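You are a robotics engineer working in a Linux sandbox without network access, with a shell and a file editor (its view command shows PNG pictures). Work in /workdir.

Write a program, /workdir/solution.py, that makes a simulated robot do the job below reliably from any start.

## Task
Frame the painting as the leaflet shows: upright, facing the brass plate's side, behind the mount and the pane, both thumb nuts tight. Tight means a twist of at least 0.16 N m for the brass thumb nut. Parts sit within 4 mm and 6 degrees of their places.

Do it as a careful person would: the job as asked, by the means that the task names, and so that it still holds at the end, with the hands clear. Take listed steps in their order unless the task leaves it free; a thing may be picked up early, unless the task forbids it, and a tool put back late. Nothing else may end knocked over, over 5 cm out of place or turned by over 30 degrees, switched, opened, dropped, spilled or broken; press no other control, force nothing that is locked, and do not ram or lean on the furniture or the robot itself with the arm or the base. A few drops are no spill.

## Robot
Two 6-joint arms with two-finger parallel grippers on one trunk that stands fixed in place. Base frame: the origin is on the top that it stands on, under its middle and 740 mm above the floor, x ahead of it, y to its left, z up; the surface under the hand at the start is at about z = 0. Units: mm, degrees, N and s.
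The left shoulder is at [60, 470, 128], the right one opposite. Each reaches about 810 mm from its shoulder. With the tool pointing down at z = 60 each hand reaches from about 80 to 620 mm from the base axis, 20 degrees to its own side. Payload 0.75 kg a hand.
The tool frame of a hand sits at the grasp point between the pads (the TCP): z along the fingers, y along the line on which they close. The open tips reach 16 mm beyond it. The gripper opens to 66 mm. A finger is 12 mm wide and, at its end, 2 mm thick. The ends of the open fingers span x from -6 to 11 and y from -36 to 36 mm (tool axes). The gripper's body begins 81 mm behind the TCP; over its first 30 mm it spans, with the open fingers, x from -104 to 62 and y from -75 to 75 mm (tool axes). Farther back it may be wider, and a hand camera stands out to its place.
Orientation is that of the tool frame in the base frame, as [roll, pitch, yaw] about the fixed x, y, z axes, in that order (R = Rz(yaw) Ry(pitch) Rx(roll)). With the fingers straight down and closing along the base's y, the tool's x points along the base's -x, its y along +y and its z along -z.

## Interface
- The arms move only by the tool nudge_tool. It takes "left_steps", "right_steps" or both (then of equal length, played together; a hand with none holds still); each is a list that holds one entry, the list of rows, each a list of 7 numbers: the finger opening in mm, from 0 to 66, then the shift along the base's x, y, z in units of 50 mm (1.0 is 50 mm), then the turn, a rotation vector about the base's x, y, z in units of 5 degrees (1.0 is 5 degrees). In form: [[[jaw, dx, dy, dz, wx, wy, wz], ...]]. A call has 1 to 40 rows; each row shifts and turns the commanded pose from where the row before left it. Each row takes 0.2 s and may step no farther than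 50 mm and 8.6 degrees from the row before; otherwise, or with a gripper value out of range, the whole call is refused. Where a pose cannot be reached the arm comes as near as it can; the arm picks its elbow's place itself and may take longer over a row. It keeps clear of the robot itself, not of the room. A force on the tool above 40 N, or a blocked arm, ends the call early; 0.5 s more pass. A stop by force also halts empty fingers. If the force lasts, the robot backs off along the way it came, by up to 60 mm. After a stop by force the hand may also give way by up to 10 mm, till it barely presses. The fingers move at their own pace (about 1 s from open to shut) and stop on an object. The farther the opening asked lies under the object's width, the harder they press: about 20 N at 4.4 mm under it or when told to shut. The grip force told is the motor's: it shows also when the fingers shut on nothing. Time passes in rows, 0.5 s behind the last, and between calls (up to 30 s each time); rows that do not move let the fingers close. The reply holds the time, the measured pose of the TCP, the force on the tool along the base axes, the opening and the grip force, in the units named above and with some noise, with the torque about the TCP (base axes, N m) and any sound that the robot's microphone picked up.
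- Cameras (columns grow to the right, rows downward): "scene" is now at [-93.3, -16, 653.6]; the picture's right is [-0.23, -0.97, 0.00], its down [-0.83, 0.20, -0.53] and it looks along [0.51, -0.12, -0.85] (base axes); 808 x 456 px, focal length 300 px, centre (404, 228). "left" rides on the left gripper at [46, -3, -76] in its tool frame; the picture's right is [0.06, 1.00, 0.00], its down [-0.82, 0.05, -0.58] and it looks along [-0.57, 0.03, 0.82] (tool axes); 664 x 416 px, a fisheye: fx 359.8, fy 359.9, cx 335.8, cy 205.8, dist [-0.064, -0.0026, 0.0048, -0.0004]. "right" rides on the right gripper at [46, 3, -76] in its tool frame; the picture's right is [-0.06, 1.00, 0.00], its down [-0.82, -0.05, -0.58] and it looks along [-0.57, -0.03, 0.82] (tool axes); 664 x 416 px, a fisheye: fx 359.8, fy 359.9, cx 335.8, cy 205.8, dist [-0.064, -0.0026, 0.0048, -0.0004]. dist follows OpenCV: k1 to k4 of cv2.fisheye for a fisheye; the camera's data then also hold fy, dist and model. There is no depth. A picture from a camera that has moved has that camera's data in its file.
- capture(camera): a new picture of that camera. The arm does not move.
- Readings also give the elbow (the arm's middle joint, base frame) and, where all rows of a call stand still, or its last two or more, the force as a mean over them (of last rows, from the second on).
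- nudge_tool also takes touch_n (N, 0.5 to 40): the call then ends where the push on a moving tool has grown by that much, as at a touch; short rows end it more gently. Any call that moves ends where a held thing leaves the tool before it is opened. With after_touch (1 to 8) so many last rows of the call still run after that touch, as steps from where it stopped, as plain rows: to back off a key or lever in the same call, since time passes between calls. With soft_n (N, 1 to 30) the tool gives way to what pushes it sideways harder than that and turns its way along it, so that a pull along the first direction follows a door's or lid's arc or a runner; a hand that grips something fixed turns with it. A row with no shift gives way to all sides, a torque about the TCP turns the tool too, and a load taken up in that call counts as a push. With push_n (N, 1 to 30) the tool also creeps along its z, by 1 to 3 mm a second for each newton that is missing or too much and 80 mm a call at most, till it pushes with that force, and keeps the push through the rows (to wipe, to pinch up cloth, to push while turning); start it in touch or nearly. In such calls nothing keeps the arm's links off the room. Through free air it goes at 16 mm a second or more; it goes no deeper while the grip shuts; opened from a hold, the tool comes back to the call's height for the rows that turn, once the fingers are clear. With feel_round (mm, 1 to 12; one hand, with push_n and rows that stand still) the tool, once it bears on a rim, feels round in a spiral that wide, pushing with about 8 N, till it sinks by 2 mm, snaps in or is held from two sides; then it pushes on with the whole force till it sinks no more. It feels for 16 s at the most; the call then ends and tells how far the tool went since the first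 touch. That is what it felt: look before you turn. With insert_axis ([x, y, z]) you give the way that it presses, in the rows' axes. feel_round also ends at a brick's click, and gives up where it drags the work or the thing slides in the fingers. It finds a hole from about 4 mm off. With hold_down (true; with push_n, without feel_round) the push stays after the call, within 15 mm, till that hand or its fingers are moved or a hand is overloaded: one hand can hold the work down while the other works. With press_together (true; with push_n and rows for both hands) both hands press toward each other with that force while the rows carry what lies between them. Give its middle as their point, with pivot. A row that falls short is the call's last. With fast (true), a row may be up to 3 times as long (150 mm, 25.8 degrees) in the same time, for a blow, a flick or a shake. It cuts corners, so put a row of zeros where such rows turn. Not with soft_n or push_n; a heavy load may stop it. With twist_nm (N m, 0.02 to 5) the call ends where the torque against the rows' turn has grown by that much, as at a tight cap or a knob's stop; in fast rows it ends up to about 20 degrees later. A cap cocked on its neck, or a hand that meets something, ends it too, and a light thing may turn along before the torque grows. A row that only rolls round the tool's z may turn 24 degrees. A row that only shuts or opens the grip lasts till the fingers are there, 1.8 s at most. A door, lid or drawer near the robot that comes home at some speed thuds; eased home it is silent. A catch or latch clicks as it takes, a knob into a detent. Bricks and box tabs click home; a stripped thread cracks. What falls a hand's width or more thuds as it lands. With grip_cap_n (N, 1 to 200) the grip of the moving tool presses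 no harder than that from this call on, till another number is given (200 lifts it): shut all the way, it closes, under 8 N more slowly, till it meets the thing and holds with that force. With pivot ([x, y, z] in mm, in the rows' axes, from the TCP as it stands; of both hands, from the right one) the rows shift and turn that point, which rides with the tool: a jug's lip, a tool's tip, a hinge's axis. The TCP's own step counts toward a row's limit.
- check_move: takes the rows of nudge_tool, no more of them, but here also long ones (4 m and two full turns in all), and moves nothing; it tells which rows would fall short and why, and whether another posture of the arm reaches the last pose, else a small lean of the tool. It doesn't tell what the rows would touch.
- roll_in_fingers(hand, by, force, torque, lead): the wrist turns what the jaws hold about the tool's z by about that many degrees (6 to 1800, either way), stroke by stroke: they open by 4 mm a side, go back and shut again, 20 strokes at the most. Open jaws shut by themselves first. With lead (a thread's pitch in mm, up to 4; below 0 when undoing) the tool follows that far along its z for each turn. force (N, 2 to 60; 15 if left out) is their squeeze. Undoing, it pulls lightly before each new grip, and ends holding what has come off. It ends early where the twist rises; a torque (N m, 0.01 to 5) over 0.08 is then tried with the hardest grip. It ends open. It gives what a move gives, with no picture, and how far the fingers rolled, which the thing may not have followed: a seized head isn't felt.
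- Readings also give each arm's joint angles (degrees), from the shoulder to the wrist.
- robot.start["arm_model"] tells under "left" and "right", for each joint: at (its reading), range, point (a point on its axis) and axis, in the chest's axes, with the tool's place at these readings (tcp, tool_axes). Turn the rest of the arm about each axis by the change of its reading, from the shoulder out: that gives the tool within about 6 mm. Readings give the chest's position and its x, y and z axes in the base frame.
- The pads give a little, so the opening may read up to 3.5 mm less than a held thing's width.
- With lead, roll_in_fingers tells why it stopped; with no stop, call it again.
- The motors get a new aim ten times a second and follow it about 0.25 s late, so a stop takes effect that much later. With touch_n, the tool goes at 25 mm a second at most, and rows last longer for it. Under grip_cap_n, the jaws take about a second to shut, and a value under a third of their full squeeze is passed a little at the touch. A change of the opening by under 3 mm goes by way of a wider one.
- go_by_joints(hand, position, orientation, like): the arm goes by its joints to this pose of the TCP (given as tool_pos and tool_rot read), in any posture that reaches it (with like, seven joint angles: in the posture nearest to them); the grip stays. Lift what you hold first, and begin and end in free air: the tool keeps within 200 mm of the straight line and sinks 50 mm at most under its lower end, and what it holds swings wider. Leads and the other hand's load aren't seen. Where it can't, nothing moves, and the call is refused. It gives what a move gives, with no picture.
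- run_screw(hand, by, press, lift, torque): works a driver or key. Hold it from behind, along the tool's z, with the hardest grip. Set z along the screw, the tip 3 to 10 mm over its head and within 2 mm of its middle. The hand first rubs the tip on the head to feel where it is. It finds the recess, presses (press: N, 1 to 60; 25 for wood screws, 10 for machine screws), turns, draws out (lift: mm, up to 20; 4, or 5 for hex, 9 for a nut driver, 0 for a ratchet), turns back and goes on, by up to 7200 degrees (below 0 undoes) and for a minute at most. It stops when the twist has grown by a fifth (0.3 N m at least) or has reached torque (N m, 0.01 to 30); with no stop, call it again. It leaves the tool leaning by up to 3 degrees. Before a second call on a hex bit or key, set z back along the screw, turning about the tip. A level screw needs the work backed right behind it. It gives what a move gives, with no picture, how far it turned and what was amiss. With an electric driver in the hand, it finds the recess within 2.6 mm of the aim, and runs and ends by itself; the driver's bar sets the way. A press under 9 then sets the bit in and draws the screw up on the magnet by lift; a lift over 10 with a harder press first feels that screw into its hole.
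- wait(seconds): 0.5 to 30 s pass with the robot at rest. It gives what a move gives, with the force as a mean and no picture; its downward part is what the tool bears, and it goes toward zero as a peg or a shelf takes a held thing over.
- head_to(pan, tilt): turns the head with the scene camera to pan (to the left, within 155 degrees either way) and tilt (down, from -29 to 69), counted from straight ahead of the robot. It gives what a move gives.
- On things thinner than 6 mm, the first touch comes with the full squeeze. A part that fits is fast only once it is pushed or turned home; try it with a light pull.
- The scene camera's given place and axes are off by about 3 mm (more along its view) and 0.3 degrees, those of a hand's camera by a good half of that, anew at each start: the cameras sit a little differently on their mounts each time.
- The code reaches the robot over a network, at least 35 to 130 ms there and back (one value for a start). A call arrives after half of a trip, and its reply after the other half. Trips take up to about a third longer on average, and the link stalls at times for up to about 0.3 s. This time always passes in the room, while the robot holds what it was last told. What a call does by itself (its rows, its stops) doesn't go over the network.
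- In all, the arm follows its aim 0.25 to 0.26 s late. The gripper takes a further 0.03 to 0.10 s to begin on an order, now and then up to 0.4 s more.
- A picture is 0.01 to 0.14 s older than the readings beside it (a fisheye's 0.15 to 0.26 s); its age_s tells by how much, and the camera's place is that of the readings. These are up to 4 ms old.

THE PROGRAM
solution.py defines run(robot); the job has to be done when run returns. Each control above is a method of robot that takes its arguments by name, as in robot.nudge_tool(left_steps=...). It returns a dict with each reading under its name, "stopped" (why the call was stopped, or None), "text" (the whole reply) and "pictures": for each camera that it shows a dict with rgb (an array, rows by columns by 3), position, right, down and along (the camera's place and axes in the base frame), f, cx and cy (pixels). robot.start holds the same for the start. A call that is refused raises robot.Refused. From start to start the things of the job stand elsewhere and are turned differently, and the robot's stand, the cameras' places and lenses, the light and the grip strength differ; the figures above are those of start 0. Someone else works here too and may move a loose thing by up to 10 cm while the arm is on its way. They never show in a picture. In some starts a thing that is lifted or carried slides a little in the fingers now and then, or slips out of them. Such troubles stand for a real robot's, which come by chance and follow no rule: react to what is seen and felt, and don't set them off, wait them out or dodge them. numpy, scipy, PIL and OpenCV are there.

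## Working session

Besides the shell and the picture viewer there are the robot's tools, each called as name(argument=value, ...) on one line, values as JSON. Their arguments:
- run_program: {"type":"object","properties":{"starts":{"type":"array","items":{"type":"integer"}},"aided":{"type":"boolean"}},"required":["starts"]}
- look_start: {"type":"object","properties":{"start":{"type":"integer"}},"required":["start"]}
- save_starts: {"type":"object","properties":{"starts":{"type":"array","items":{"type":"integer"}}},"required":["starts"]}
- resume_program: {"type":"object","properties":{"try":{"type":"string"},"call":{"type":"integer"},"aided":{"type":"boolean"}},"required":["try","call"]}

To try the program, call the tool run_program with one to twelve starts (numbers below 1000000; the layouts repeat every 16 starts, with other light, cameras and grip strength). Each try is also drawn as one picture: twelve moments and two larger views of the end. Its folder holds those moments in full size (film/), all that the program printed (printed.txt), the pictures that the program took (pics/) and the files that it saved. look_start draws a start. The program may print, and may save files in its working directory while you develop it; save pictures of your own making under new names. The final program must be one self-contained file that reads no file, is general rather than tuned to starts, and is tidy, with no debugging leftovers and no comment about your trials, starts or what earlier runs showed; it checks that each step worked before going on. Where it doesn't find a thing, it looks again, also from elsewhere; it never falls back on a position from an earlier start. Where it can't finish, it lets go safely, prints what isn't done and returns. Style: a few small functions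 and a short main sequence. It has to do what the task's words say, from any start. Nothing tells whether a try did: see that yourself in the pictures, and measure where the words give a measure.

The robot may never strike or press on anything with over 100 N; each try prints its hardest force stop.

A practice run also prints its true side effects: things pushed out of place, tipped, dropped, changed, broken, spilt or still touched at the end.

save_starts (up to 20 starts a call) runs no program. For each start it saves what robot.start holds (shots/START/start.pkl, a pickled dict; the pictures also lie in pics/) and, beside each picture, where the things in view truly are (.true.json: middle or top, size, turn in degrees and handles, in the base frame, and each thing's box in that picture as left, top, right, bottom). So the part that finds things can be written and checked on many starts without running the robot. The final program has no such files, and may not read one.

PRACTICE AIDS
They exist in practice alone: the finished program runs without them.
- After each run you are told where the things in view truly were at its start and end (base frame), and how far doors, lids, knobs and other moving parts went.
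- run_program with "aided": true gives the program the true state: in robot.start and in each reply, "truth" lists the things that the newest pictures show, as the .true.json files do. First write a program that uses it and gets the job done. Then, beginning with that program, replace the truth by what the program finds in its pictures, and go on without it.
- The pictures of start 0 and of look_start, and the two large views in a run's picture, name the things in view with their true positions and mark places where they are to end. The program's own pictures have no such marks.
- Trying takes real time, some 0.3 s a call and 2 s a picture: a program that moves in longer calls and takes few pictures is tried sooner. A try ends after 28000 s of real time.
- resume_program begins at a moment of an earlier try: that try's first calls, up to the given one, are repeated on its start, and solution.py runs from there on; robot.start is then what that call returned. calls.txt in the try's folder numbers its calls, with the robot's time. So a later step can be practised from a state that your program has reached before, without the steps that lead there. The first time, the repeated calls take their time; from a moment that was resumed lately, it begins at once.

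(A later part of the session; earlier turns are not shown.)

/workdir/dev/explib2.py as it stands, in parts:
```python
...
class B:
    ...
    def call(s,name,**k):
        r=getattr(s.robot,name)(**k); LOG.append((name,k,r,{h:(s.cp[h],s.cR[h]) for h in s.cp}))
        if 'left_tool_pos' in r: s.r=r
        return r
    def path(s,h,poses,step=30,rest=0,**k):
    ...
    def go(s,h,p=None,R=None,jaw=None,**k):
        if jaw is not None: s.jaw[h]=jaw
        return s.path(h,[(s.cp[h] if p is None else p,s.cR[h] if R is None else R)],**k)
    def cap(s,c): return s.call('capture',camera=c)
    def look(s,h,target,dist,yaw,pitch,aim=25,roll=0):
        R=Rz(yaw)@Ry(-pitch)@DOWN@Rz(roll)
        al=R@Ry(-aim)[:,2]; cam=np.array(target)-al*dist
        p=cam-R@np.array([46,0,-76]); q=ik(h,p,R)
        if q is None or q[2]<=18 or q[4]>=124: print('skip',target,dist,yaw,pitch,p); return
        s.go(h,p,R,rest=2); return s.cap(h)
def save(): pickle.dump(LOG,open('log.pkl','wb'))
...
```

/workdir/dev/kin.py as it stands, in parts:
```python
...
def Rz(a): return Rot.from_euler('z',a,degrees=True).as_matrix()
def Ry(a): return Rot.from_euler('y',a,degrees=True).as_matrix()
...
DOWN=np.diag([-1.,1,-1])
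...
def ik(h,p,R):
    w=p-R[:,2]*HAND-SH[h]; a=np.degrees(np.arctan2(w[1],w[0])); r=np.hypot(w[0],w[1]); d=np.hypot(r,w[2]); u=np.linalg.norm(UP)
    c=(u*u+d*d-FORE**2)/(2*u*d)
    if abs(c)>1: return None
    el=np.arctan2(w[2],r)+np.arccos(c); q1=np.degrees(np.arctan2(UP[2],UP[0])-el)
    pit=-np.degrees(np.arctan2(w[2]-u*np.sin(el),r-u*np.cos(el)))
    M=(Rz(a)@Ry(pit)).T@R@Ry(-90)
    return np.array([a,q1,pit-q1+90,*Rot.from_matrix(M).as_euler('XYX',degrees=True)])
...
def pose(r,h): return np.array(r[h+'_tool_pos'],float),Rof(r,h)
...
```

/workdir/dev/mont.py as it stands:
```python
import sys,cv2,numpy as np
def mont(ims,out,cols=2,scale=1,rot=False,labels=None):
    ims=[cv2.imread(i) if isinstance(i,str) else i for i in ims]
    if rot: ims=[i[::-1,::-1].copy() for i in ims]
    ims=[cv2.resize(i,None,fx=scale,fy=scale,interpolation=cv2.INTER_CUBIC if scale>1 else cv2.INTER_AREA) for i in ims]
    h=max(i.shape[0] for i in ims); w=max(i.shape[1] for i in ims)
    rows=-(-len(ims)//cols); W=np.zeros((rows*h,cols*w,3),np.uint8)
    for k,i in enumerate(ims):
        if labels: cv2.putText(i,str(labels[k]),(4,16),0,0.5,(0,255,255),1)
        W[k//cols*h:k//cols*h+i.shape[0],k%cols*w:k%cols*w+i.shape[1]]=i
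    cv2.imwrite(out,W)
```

```bash
cd /workdir; sed -n 39,56p runs/003_start7/printed.txt; python3 -c "
import sys; sys.path.insert(0,'dev')
from mont import *
d='runs/003_start7/pics/'
mont([d+f'{i:03d}_left.png' for i in (80,82,84,87)],'pics/a.png',2,0.8,True)"
```

```text
36 l t 46.9 err [-1.5 -0.7 -5.2] dq [ 0.12  0.3   0.57 -0.72 -0.18 -0.02] tau [-0.48  1.05  2.5  -0.32  1.38 -0.01] w 66.0 
37 l t 48.1 err [-1.1 -0.5 -5. ] dq [ 0.21  0.24  0.61 -0.81 -0.26  0.08] tau [-0.45  0.78  1.43 -0.25  0.66 -0.02] w 66.0 
38 l t 49.0 err [-0.1 -2.1  1.2] dq [ 0.04 -0.1  -0.14 -0.5  -0.37  0.12] tau [-0.52 -1.18 -1.02 -0.29 -0.4  -0.04] w 66.0 
dither 1 0.7 8 1
39 l t 51.8 err [  0.5  -1.7 -16.4] dq [ 0.17  1.69  0.66 -0.57 -0.13  0.18] tau [ 0.04  1.92  1.55 -0.01  0.04  0.  ] w 66.0 
40 l t 52.9 err [-2.  -1.9  1.5] dq [-0.09 -0.35  0.19 -0.6  -0.38 -0.13] tau [-0.22 -1.34 -1.33 -0.17 -0.56  0.  ] w 66.0 
dither 1 0.7 8 2
41 l t 57.3 err [ 0.5 -1.5 -9.9] dq [ 0.15  1.25  0.04 -0.48  0.21 -0.03] tau [-0.22  0.15 -0.64 -0.06 -0.64 -0.04] w 66.0 
42 l t 58.4 err [-1.8 -1.3  0.5] dq [-0.   -0.5   0.61 -0.64 -0.73  0.15] tau [ 0.08 -1.18 -1.12 -0.03 -0.49 -0.01] w 66.0 
dither 1 0.8 12 1
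43 l t 62.2 err [  1.6  -1.2 -13.2] dq [ 0.24  1.51  0.3  -0.38 -0.    0.07] tau [ 0.14  0.48 -1.31  0.14 -1.25 -0.01] w 66.0 
44 l t 63.2 err [-0.2 -1.9  1.8] dq [ 0.1  -0.26 -0.03 -0.62 -0.48  0.17] tau [ 0.35 -1.75 -1.37  0.05 -0.36 -0.02] w 66.0 
dither 1 0.8 12 2
45 l t 69.5 err [ 1.3 -1.3 -9.8] dq [ 0.3   1.32 -0.08 -0.61  0.25  0.51] tau [-0.03  0.85  0.43 -0.07 -0.18 -0.01] w 66.0 
46 l t 70.5 err [-1.9 -3.   2.3] dq [-0.14 -0.19 -0.22 -0.68 -0.21 -0.28] tau [-0.02 -1.55 -1.36 -0.06 -0.46 -0.03] w 66.0 
dither -1 0.8 12 1
47 l t 74.6 err [  0.9  -1.5 -11.9] dq [ 0.16  1.43  0.16 -0.43  0.13  0.4 ] tau [ 0.22 -0.3  -2.27  0.02 -1.66 -0.01] w 66.0 
48 l t 75.6 err [-0.5 -1.5  1.8] dq [ 0.15 -0.21 -0.09 -0.71 -0.27  0.2 ] tau [-0.38 -1.67 -1.5  -0.23 -0.48  0.  ] w 66.0 
```

View /workdir/pics/a.png

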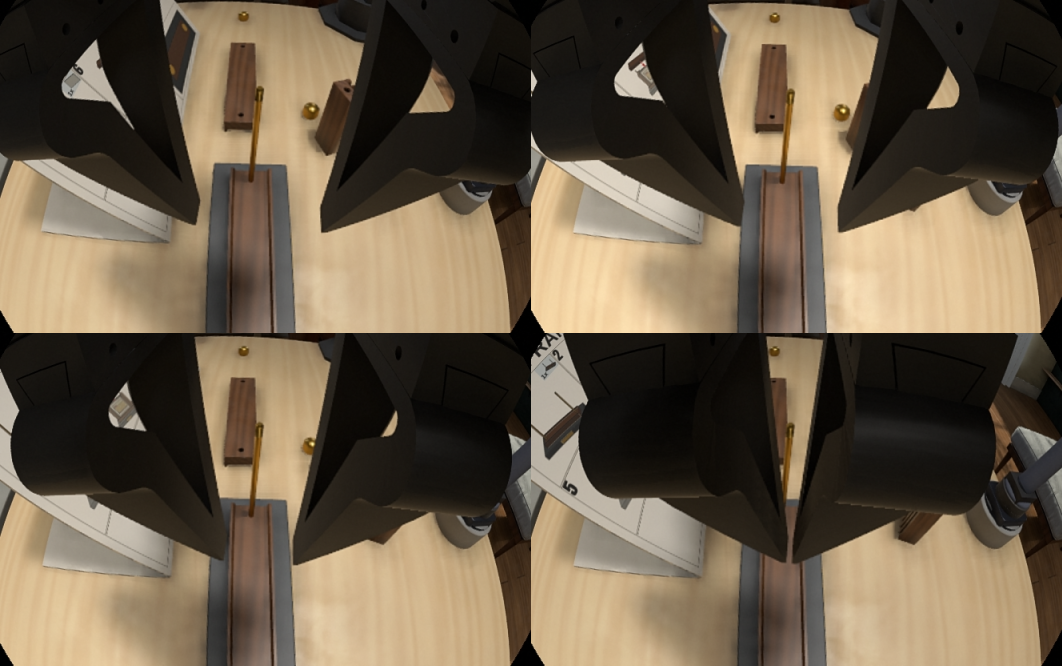

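```bash
cd /workdir; cat dev/kin.py dev/explib2.py > solution.py; cat >> solution.py <<'EOF'
def run(robot):
    b=B(robot); rng=np.random.default_rng(0)
    T={t['name']:t for t in robot.start['truth']}
    P=np.array(T['slate plinth']['centre']); P[2]=0
    try:
        b.go('right',[300,-420,260],Rz(20)@DOWN); b.go('left',[300,420,260],Rz(-20)@DOWN)
        for pan,tilt in ((0,55),(15,55),(-15,55),(0,45),(0,65)):
            b.call('head_to',pan=pan,tilt=tilt); b.cap('scene')
        for h,sg in (('left',1),('right',-1)):
            n=0
            while n<22:
                yaw=-sg*rng.uniform(10,130); pitch=rng.uniform(-25,45); dist=rng.uniform(230,340); 
                R=Rz(yaw)@Ry(-pitch)@DOWN; tg=P+[rng.uniform(-15,15),rng.uniform(-30,30),50]; aim=rng.uniform(22,34)
                p=tg-R@Ry(-aim)[:,2]*dist-R@np.array([46,0,-76]); q=ik(h,p,R)
                if q is None or q[2]<25 or not 15<q[4]<120 or p[2]<215 or p[0]<150 or p[0]>390: continue
                b.look(h,tg,dist,yaw,pitch,aim); n+=1
                if n%4==0: b.cap('scene')
            b.go(h,[P[0],P[1]+sg*170,240],Rz(-sg*90)@Ry(-30)@DOWN)
            b.look(h,P+[0,sg*85,158],85,-sg*90,55,30)
            b.look(h,P+[0,sg*85,158],70,-sg*90,40,35)
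            b.go(h,[P[0],P[1]+sg*170,240],Rz(-sg*90)@Ry(-30)@DOWN)
            if sg<0:
                b.look(h,P+[0,sg*99,30],150,-sg*90,25,25)
                b.go(h,[P[0],P[1]+sg*170,240],Rz(-sg*90)@Ry(-30)@DOWN)
            b.go(h,[300,sg*420,260],Rz(-sg*20)@DOWN)
        h='right'
        b.go(h,[200,-250,220],Rz(20)@DOWN)
        b.look(h,[126,-151,104],125,17,-20,25)
        b.look(h,[126,-151,104],85,17,-10,28)
        b.look(h,[126,-151,104],125,17,0,28)
        b.go(h,[150,-170,200],Rz(100)@DOWN)
        b.look(h,[203,-187,104],125,155,0,28)
        b.look(h,[203,-187,104],85,155,0,28)
        b.go(h,[200,-190,200],Rz(155)@DOWN)
        b.go(h,[200,-190,200],Rz(65)@DOWN)
        b.look(h,[203,-187,104],125,65,0,28)
        b.go(h,[200,-190,200],Rz(-25)@DOWN)
        b.look(h,[203,-187,104],125,-25,0,28)
        b.look(h,[203,-187,104],85,-25,10,30)
        b.go(h,[200,-190,200],Rz(0)@DOWN)
        b.go(h,[370,-420,150],Rz(105)@DOWN)
        b.look(h,[371,-410,10],120,105,25,25)
        b.look(h,[368,-397,21],120,105,0,25)
        b.look(h,[346,-315,21],230,105,0,28)
        b.look(h,[346,-315,21],230,15,0,15)
        b.go(h,[300,-400,200],Rz(20)@DOWN)
    finally: save()
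EOF
```

```text
(no output)
```

run_program(starts=[3], aided=true)

```text
start 3: the program ran to its end; ended at 186 s after 159 calls; force stops 0; side effects: none; picture: runs/004_start3/film.png
truly, at the start (base frame, mm): grooved frame side middle [203.0, -187.0, 52.0], turned 155.0 degrees; grooved frame side middle [126.0, -151.0, 52.0], turned 17.0 degrees; wheat field painting middle [167.0, 294.0, 65.0], turned -121.0 degrees; cream window mount middle [261.0, 237.0, 65.0], turned -121.0 degrees; clear pane middle [214.0, 265.0, 65.0], turned -121.0 degrees; frame top rail middle [346.0, -315.0, 11.0], turned 105.0 degrees; brass thumb nut middle [201.0, -321.0, 11.0], turned -80.0 degrees; brass thumb nut middle [191.0, -397.0, 11.0], turned 104.0 degrees; slate plinth middle [280.0, 0.0, 83.0], turned -90.0 degrees; leaflet middle [525.0, -235.0, 133.0], turned -89.0 degrees; slotted block middle [214.0, 265.0, 15.0], turned -121.0 degrees
truly, at the end (base frame, mm): grooved frame side middle [203.0, -187.0, 52.0], turned 155.0 degrees; grooved frame side middle [126.0, -151.0, 52.0], turned 17.0 degrees; wheat field painting middle [167.0, 294.0, 65.0], turned -121.0 degrees; cream window mount middle [261.0, 237.0, 65.0], turned -121.0 degrees; clear pane middle [214.0, 265.0, 65.0], turned -121.0 degrees; frame top rail middle [346.0, -315.0, 11.0], turned 105.0 degrees; brass thumb nut middle [201.0, -321.0, 11.0], turned -80.0 degrees; brass thumb nut middle [191.0, -397.0, 11.0], turned 104.0 degrees; leaflet middle [525.0, -235.0, 133.0], turned -89.0 degrees; slotted block middle [214.0, 265.0, 15.0], turned -121.0 degrees; slate plinth middle [280.0, 0.0, 83.0], turned -90.0 degrees
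.9 err [-0.8 -4.8  6.9] dq [-0.89 -1.35 -0.16  0.6   0.8  -0.71] tau [-0.16  0.18  1.55 -0.11  1.12 -0.01] w 66.0 
129 r t 147.9 err [-0.4 -4.   3.9] dq [-0.11 -1.01  0.46 -0.16  0.4   0.43] tau [ 0.39  0.63  3.62 -0.48  2.25 -0.02] w 66.0 
131 r t 149.4 err [ 0.5  0.8 -0.4] dq [-0.05  0.4  -0.4  -0.01  0.34  0.15] tau [-0.05 -0.33 -2.96  0.3  -1.48 -0.02] w 66.0 
133 r t 150.9 err [ 1.1  2.1 -1.7] dq [-0.13  0.65 -0.4  -0.   -0.03  0.07] tau [ 0.04 -0.17 -3.29  0.07 -2.16 -0.02] w 66.0 
135 r t 153.9 err [ 0.  -0.4 -5.9] dq [-0.83  1.29 -0.21  1.27  0.81 -0.86] tau [ 0.13  1.52  1.5   0.12 -0.24 -0.01] w 66.0 
136 r t 156.3 err [0.9 0.9 9.7] dq [-0.45  0.4  -2.38  0.63  3.14 -0.53] tau [-0.09 -1.4  -1.67  0.1  -0.02  0.07] w 66.0 
138 r t 157.8 err [ 0.4 -0.5 10.3] dq [-0.47 -0.18 -1.95  0.62  3.24 -0.71] tau [-0.32 -1.69 -1.97 -0.18 -0.05  0.  ] w 66.0 
140 r t 159.3 err [-0.8 -0.3 -6.8] dq [-0.28  2.2  -0.98  0.6   2.1  -0.26] tau [ 0.4   1.97  1.55  0.31 -0.47  0.03] w 66.0 
141 r t 162.3 err [ 0.7  1.8 -1.2] dq [-0.76  1.14 -0.96  1.25  0.98 -1.38] tau [ 0.01 -0.09 -3.17  0.15 -1.74  0.04] w 66.0 
142 r t 163.9 err [0.1 0.4 2.3] dq [-0.75  0.28 -0.76  1.23  1.04 -1.02] tau [ 0.15 -0.7  -2.73  0.24 -1.09  0.02] w 66.0 
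144 r t 167.0 err [ 0.1 -0.4 -5.6] dq [ 0.35  0.71  0.34 -0.63 -0.06 -0.06] tau [ 0.05  1.64  1.96 -0.01 -0.03 -0.06] w 66.0 
145 r t 168.6 err [ 0.1 -0.4  8.1] dq [ 0.34 -1.09 -0.42 -0.64  0.62  0.33] tau [-0.59 -1.3  -1.67 -0.36 -0.06  0.03] w 66.0 
147 r t 170.1 err [ 0.6 -0.5  9.1] dq [ 0.15 -1.25 -0.42 -0.41  0.93  0.02] tau [-0.28 -1.6  -1.49 -0.29  0.17 -0.  ] w 66.0 
149 r t 171.7 err [ 0.3 -0.5 -5.3] dq [ 0.13  0.67  0.31 -0.35 -0.05  0.48] tau [-0.05  1.78  1.4  -0.04 -0.44  0.01] w 66.0 
150 r t 175.1 err [-6.9  1.4  4. ] dq [ 0.   -0.14 -0.61  0.73  2.73  0.01] tau [ 0.12  0.72  3.3   0.08  1.98 -0.01] w 66.0 
151 r t 176.9 err [-1.2  1.   8.1] dq [ 0.15 -0.46 -1.14 -0.62  2.61  1.12] tau [-0.18 -1.37 -1.56  0.26  0.07 -0.02] w 66.0 
153 r t 178.8 err [-2.9  0.4 -3. ] dq [-0.36  1.66 -1.41  0.99  2.8  -1.04] tau [-0.3   0.49 -2.2  -0.11 -1.7   0.02] w 66.0 
155 r t 180.7 err [-4.3 -0.3 -6.9] dq [-0.4   1.71 -0.46  0.94  2.03 -0.79] tau [-0.11  1.72  1.6  -0.04 -0.3   0.01] w 66.0 
157 r t 184.2 err [-1.2 -0.3 -5.7] dq [-0.4   0.84  0.22  0.73  0.21 -0.86] tau [ 0.09  1.51  1.02 -0.03 -0.26 -0.05] w 66.0 
159 r t 185.7 err [2.1 1.8 2.5] dq [-0.52  0.55 -0.94  0.99  0.56 -0.42] tau [-0.19 -0.3  -3.2  -0.1  -2.14 -0.01] w 66.0
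```

```bash
cd /workdir; python3 -c "
import sys,pickle; sys.path.insert(0,'dev')
from mont import *
L=pickle.load(open('runs/004_start3/log.pkl','rb'))
caps=[(i,k['camera']) for i,(n,k,r,c) in enumerate(L) if n=='capture']
print(caps[30:40],caps[-18:])
def im(i): 
    p=list(L[i][2]['pictures'].values())[0]; a=p['rgb'][::-1,::-1,::-1][:,165:500]; return (255*(a/255.)**0.7).astype(np.uint8)
ids=[i for i,c in caps[-15:]]
mont([im(i) for i in ids],'pics/a.png',5,1,False,ids)"
```

```text
[(59, 'left'), (61, 'left'), (64, 'left'), (66, 'left'), (70, 'right'), (72, 'right'), (74, 'right'), (76, 'right'), (77, 'scene'), (79, 'right')] [(113, 'scene'), (115, 'right'), (117, 'right'), (120, 'right'), (122, 'right'), (125, 'right'), (130, 'right'), (132, 'right'), (134, 'right'), (137, 'right'), (139, 'right'), (143, 'right'), (146, 'right'), (148, 'right'), (152, 'right'), (154, 'right'), (156, 'right'), (158, 'right')]
```

View /workdir/pics/a.png

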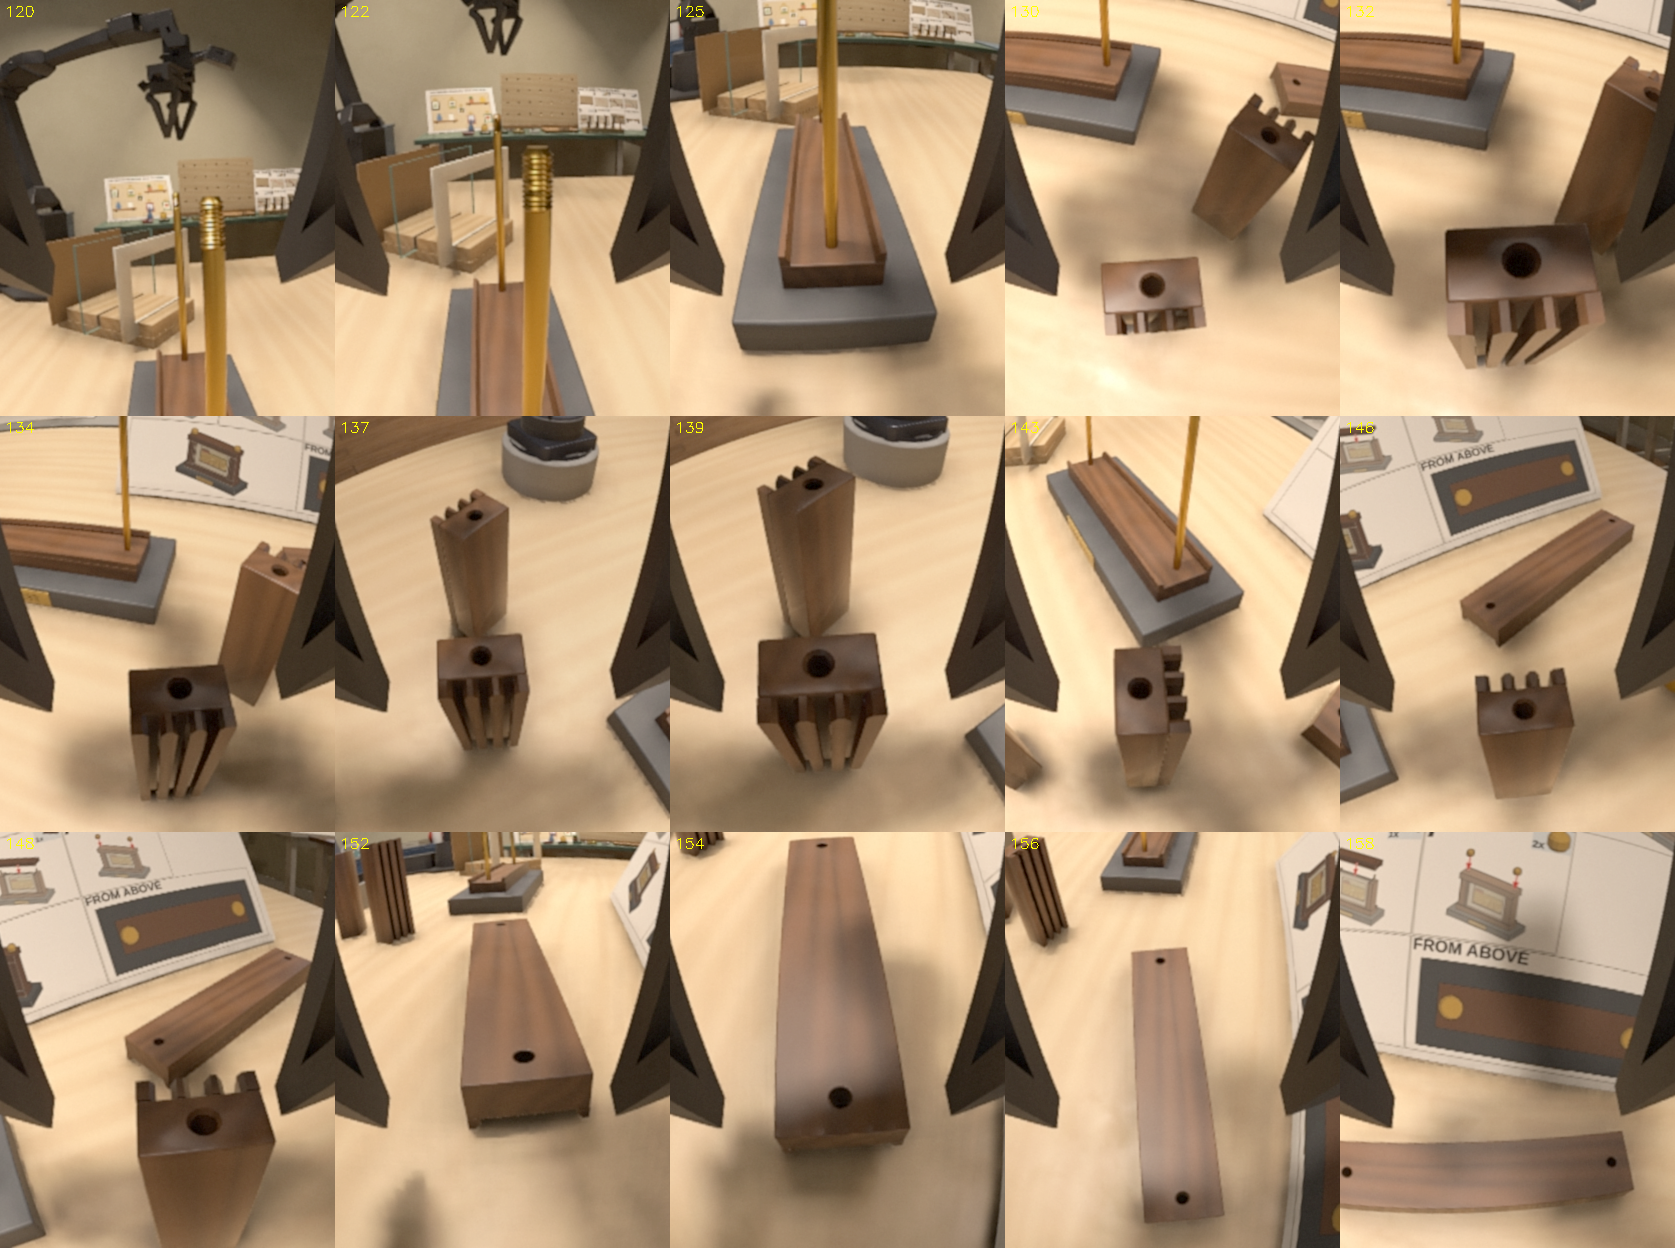

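```bash
cd /workdir; python3 -c "
import sys,pickle; sys.path.insert(0,'dev')
from kin import *
np.set_printoptions(suppress=True,linewidth=200)
for s in range(0,16):
    st=pickle.load(open(f'shots/{s}/start.pkl','rb'))
    for h in ('left','right')[:1+(s<3)]:
        p,R=pose(st,h); c=st['pictures'][h]
        print(s,h,(R.T@(c['position']-p)).round(1),(R.T@c['right']).round(3),(R.T@c['along']).round(3),c['f'],c.get('fy'),c['cx'],c['cy'],c.get('dist'),c.get('model'),c['rgb'].shape, st['pictures']['scene']['rgb'].shape,st['pictures']['scene'].get('dist'))
"
```

```text
0 left [ 46.6  -2.3 -76.1] [0.06  0.998 0.   ] [-0.574  0.034  0.818] 359.8 359.9 335.8 205.8 [-0.064  -0.0026  0.0048 -0.0004] fisheye (416, 664, 3) (456, 808, 3) None
0 right [ 45.8   2.  -76.1] [-0.06   0.998 -0.   ] [-0.575 -0.035  0.818] 359.8 359.9 335.8 205.8 [-0.064  -0.0026  0.0048 -0.0004] fisheye (416, 664, 3) (456, 808, 3) None
1 left [ 47.   -3.6 -75.9] [0.058 0.998 0.   ] [-0.574  0.033  0.818] 359.8 359.9 335.8 205.8 [-0.064  -0.0026  0.0048 -0.0004] fisheye (416, 664, 3) (456, 808, 3) None
1 right [ 46.1   3.9 -76.4] [-0.06   0.998 -0.001] [-0.574 -0.034  0.818] 359.8 359.9 335.8 205.8 [-0.064  -0.0026  0.0048 -0.0004] fisheye (416, 664, 3) (456, 808, 3) None
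2 left [ 46.5  -1.8 -76. ] [0.06  0.998 0.001] [-0.573  0.034  0.819] 359.8 359.9 335.8 205.8 [-0.064  -0.0026  0.0048 -0.0004] fisheye (416, 664, 3) (456, 808, 3) None
2 right [ 46.1   1.6 -76.2] [-0.06   0.998  0.001] [-0.574 -0.035  0.818] 359.8 359.9 335.8 205.8 [-0.064  -0.0026  0.0048 -0.0004] fisheye (416, 664, 3) (456, 808, 3) None
3 left [ 46.2  -3.6 -76.2] [ 0.06   0.998 -0.002] [-0.575  0.036  0.817] 359.8 359.9 335.8 205.8 [-0.064  -0.0026  0.0048 -0.0004] fisheye (416, 664, 3) (456, 808, 3) None
4 left [ 45.8  -2.3 -76.1] [ 0.059  0.998 -0.   ] [-0.574  0.034  0.818] 359.8 359.9 335.8 205.8 [-0.064  -0.0026  0.0048 -0.0004] fisheye (416, 664, 3) (456, 808, 3) None
5 left [ 45.8  -3.  -76.2] [0.059 0.998 0.   ] [-0.573  0.034  0.819] 359.8 359.9 335.8 205.8 [-0.064  -0.0026  0.0048 -0.0004] fisheye (416, 664, 3) (456, 808, 3) None
6 left [ 45.9  -2.  -76.1] [ 0.06   0.998 -0.001] [-0.575  0.035  0.817] 359.8 359.9 335.8 205.8 [-0.064  -0.0026  0.0048 -0.0004] fisheye (416, 664, 3) (456, 808, 3) None
7 left [ 47.2  -3.1 -76.3] [ 0.06   0.998 -0.001] [-0.574  0.035  0.818] 359.8 359.9 335.8 205.8 [-0.064  -0.0026  0.0048 -0.0004] fisheye (416, 664, 3) (456, 808, 3) None
8 left [ 47.2  -2.7 -76.2] [0.059 0.998 0.001] [-0.574  0.034  0.818] 359.8 359.9 335.8 205.8 [-0.064  -0.0026  0.0048 -0.0004] fisheye (416, 664, 3) (456, 808, 3) None
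9 left [ 45.9  -2.9 -75.9] [0.059 0.998 0.   ] [-0.576  0.034  0.817] 359.8 359.9 335.8 205.8 [-0.064  -0.0026  0.0048 -0.0004] fisheye (416, 664, 3) (456, 808, 3) None
10 left [ 46.6  -2.2 -75.9] [ 0.059  0.998 -0.   ] [-0.574  0.034  0.818] 359.8 359.9 335.8 205.8 [-0.064  -0.0026  0.0048 -0.0004] fisheye (416, 664, 3) (456, 808, 3) None
11 left [ 45.7  -2.8 -76.3] [ 0.06   0.998 -0.002] [-0.574  0.036  0.818] 359.8 359.9 335.8 205.8 [-0.064  -0.0026  0.0048 -0.0004] fisheye (416, 664, 3) (456, 808, 3) None
12 left [ 46.9  -3.6 -76.1] [ 0.06   0.998 -0.   ] [-0.574  0.034  0.818] 359.8 359.9 335.8 205.8 [-0.064  -0.0026  0.0048 -0.0004] fisheye (416, 664, 3) (456, 808, 3) None
13 left [ 46.3  -3.  -75.9] [ 0.061  0.998 -0.   ] [-0.574  0.035  0.818] 359.8 359.9 335.8 205.8 [-0.064  -0.0026  0.0048 -0.0004] fisheye (416, 664, 3) (456, 808, 3) None
14 left [ 46.7  -3.5 -76. ] [0.059 0.998 0.   ] [-0.574  0.034  0.818] 359.8 359.9 335.8 205.8 [-0.064  -0.0026  0.0048 -0.0004] fisheye (416, 664, 3) (456, 808, 3) None
15 left [ 45.6  -2.7 -76.2] [0.06  0.998 0.   ] [-0.574  0.034  0.818] 359.8 359.9 335.8 205.8 [-0.064  -0.0026  0.0048 -0.0004] fisheye (416, 664, 3) (456, 808, 3) None
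```

```bash
cd /workdir; cat > dev/vis0.py <<'EOF'
import numpy as np, cv2
from scipy.spatial.transform import Rotation as Rot
from kin import *
def T_(p=(0,0,0),R=None):
    T=np.eye(4); T[:3,3]=p
    if R is not None: T[:3,:3]=R
    return T
def inv(T): return T_(-T[:3,:3].T@T[:3,3],T[:3,:3].T)
def ap(T,P): return np.asarray(P,float)@T[:3,:3].T+T[:3,3]
def tw(x): return T_(x[:3],cv2.Rodrigues(np.radians(np.asarray(x[3:6],float)))[0])
def untw(T): return np.r_[T[:3,3],Rot.from_matrix(T[:3,:3]).as_rotvec(degrees=True)]
class View:
    def __init__(s,p):
        R=np.c_[p['right'],p['down'],p['along']]; u,_,v=np.linalg.svd(R)
        s.T=T_(p['position'],u@v); s.rgb=p['rgb']; s.f=np.array([p['f'],p.get('fy',p['f'])]); s.c=np.array([p['cx'],p['cy']]); s.k=p.get('dist')
        s.im=cv2.GaussianBlur(s.rgb.astype(np.float32),(0,0),0.7)
    def proj(s,C):
        if s.k is None: return C[...,:2]/C[...,2:]*s.f+s.c
        r=np.hypot(C[...,0],C[...,1])+1e-9; t=np.arctan2(r,C[...,2]); t2=t*t
        d=t*(1+t2*(s.k[0]+t2*(s.k[1]+t2*(s.k[2]+t2*s.k[3]))))
        return C[...,:2]*(d/r)[...,None]*s.f+s.c
    def ray(s,uv):
        x=(np.asarray(uv,float)-s.c)/s.f
        if s.k is None: v=np.concatenate([x,np.ones_like(x[...,:1])],-1); return v/np.linalg.norm(v,axis=-1,keepdims=True)
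        d=np.linalg.norm(x,axis=-1,keepdims=True)+1e-9; t=d
        for _ in range(12): t2=t*t; t=d/(1+t2*(s.k[0]+t2*(s.k[1]+t2*(s.k[2]+t2*s.k[3]))))
        return np.concatenate([x/d*np.sin(t),np.cos(t)],-1)
EOF
python3 -c "
import sys,pickle; sys.path.insert(0,'dev')
from vis0 import *; from mont import *
ims=[]
for s in range(6):
    st=pickle.load(open(f'shots/{s}/start.pkl','rb'))
    a=st['pictures']['left']['rgb']; ims.append(np.hstack([a[110:170,195:240,::-1],a[110:170,430:475,::-1]]))
mont(ims,'pics/a.png',3,4)
L=pickle.load(open('runs/004_start3/log.pkl','rb'))
for h in ('left','right'):
  A=np.array([r['pictures'][h]['rgb'] for n,k,r,c in L if n=='capture' and k['camera']==h]); m=np.percentile(A,70,axis=0).astype(np.uint8); cv2.imwrite(f'pics/fing_{h}.png',m[...,::-1])
a=cv2.imread('pics/fing_left.png'); a=cv2.resize(a,None,fx=1080/664,fy=1080/664); cv2.imwrite('pics/a.png',np.vstack([cv2.imread('pics/a.png'),a]))
"
```

```text
(no output)
```

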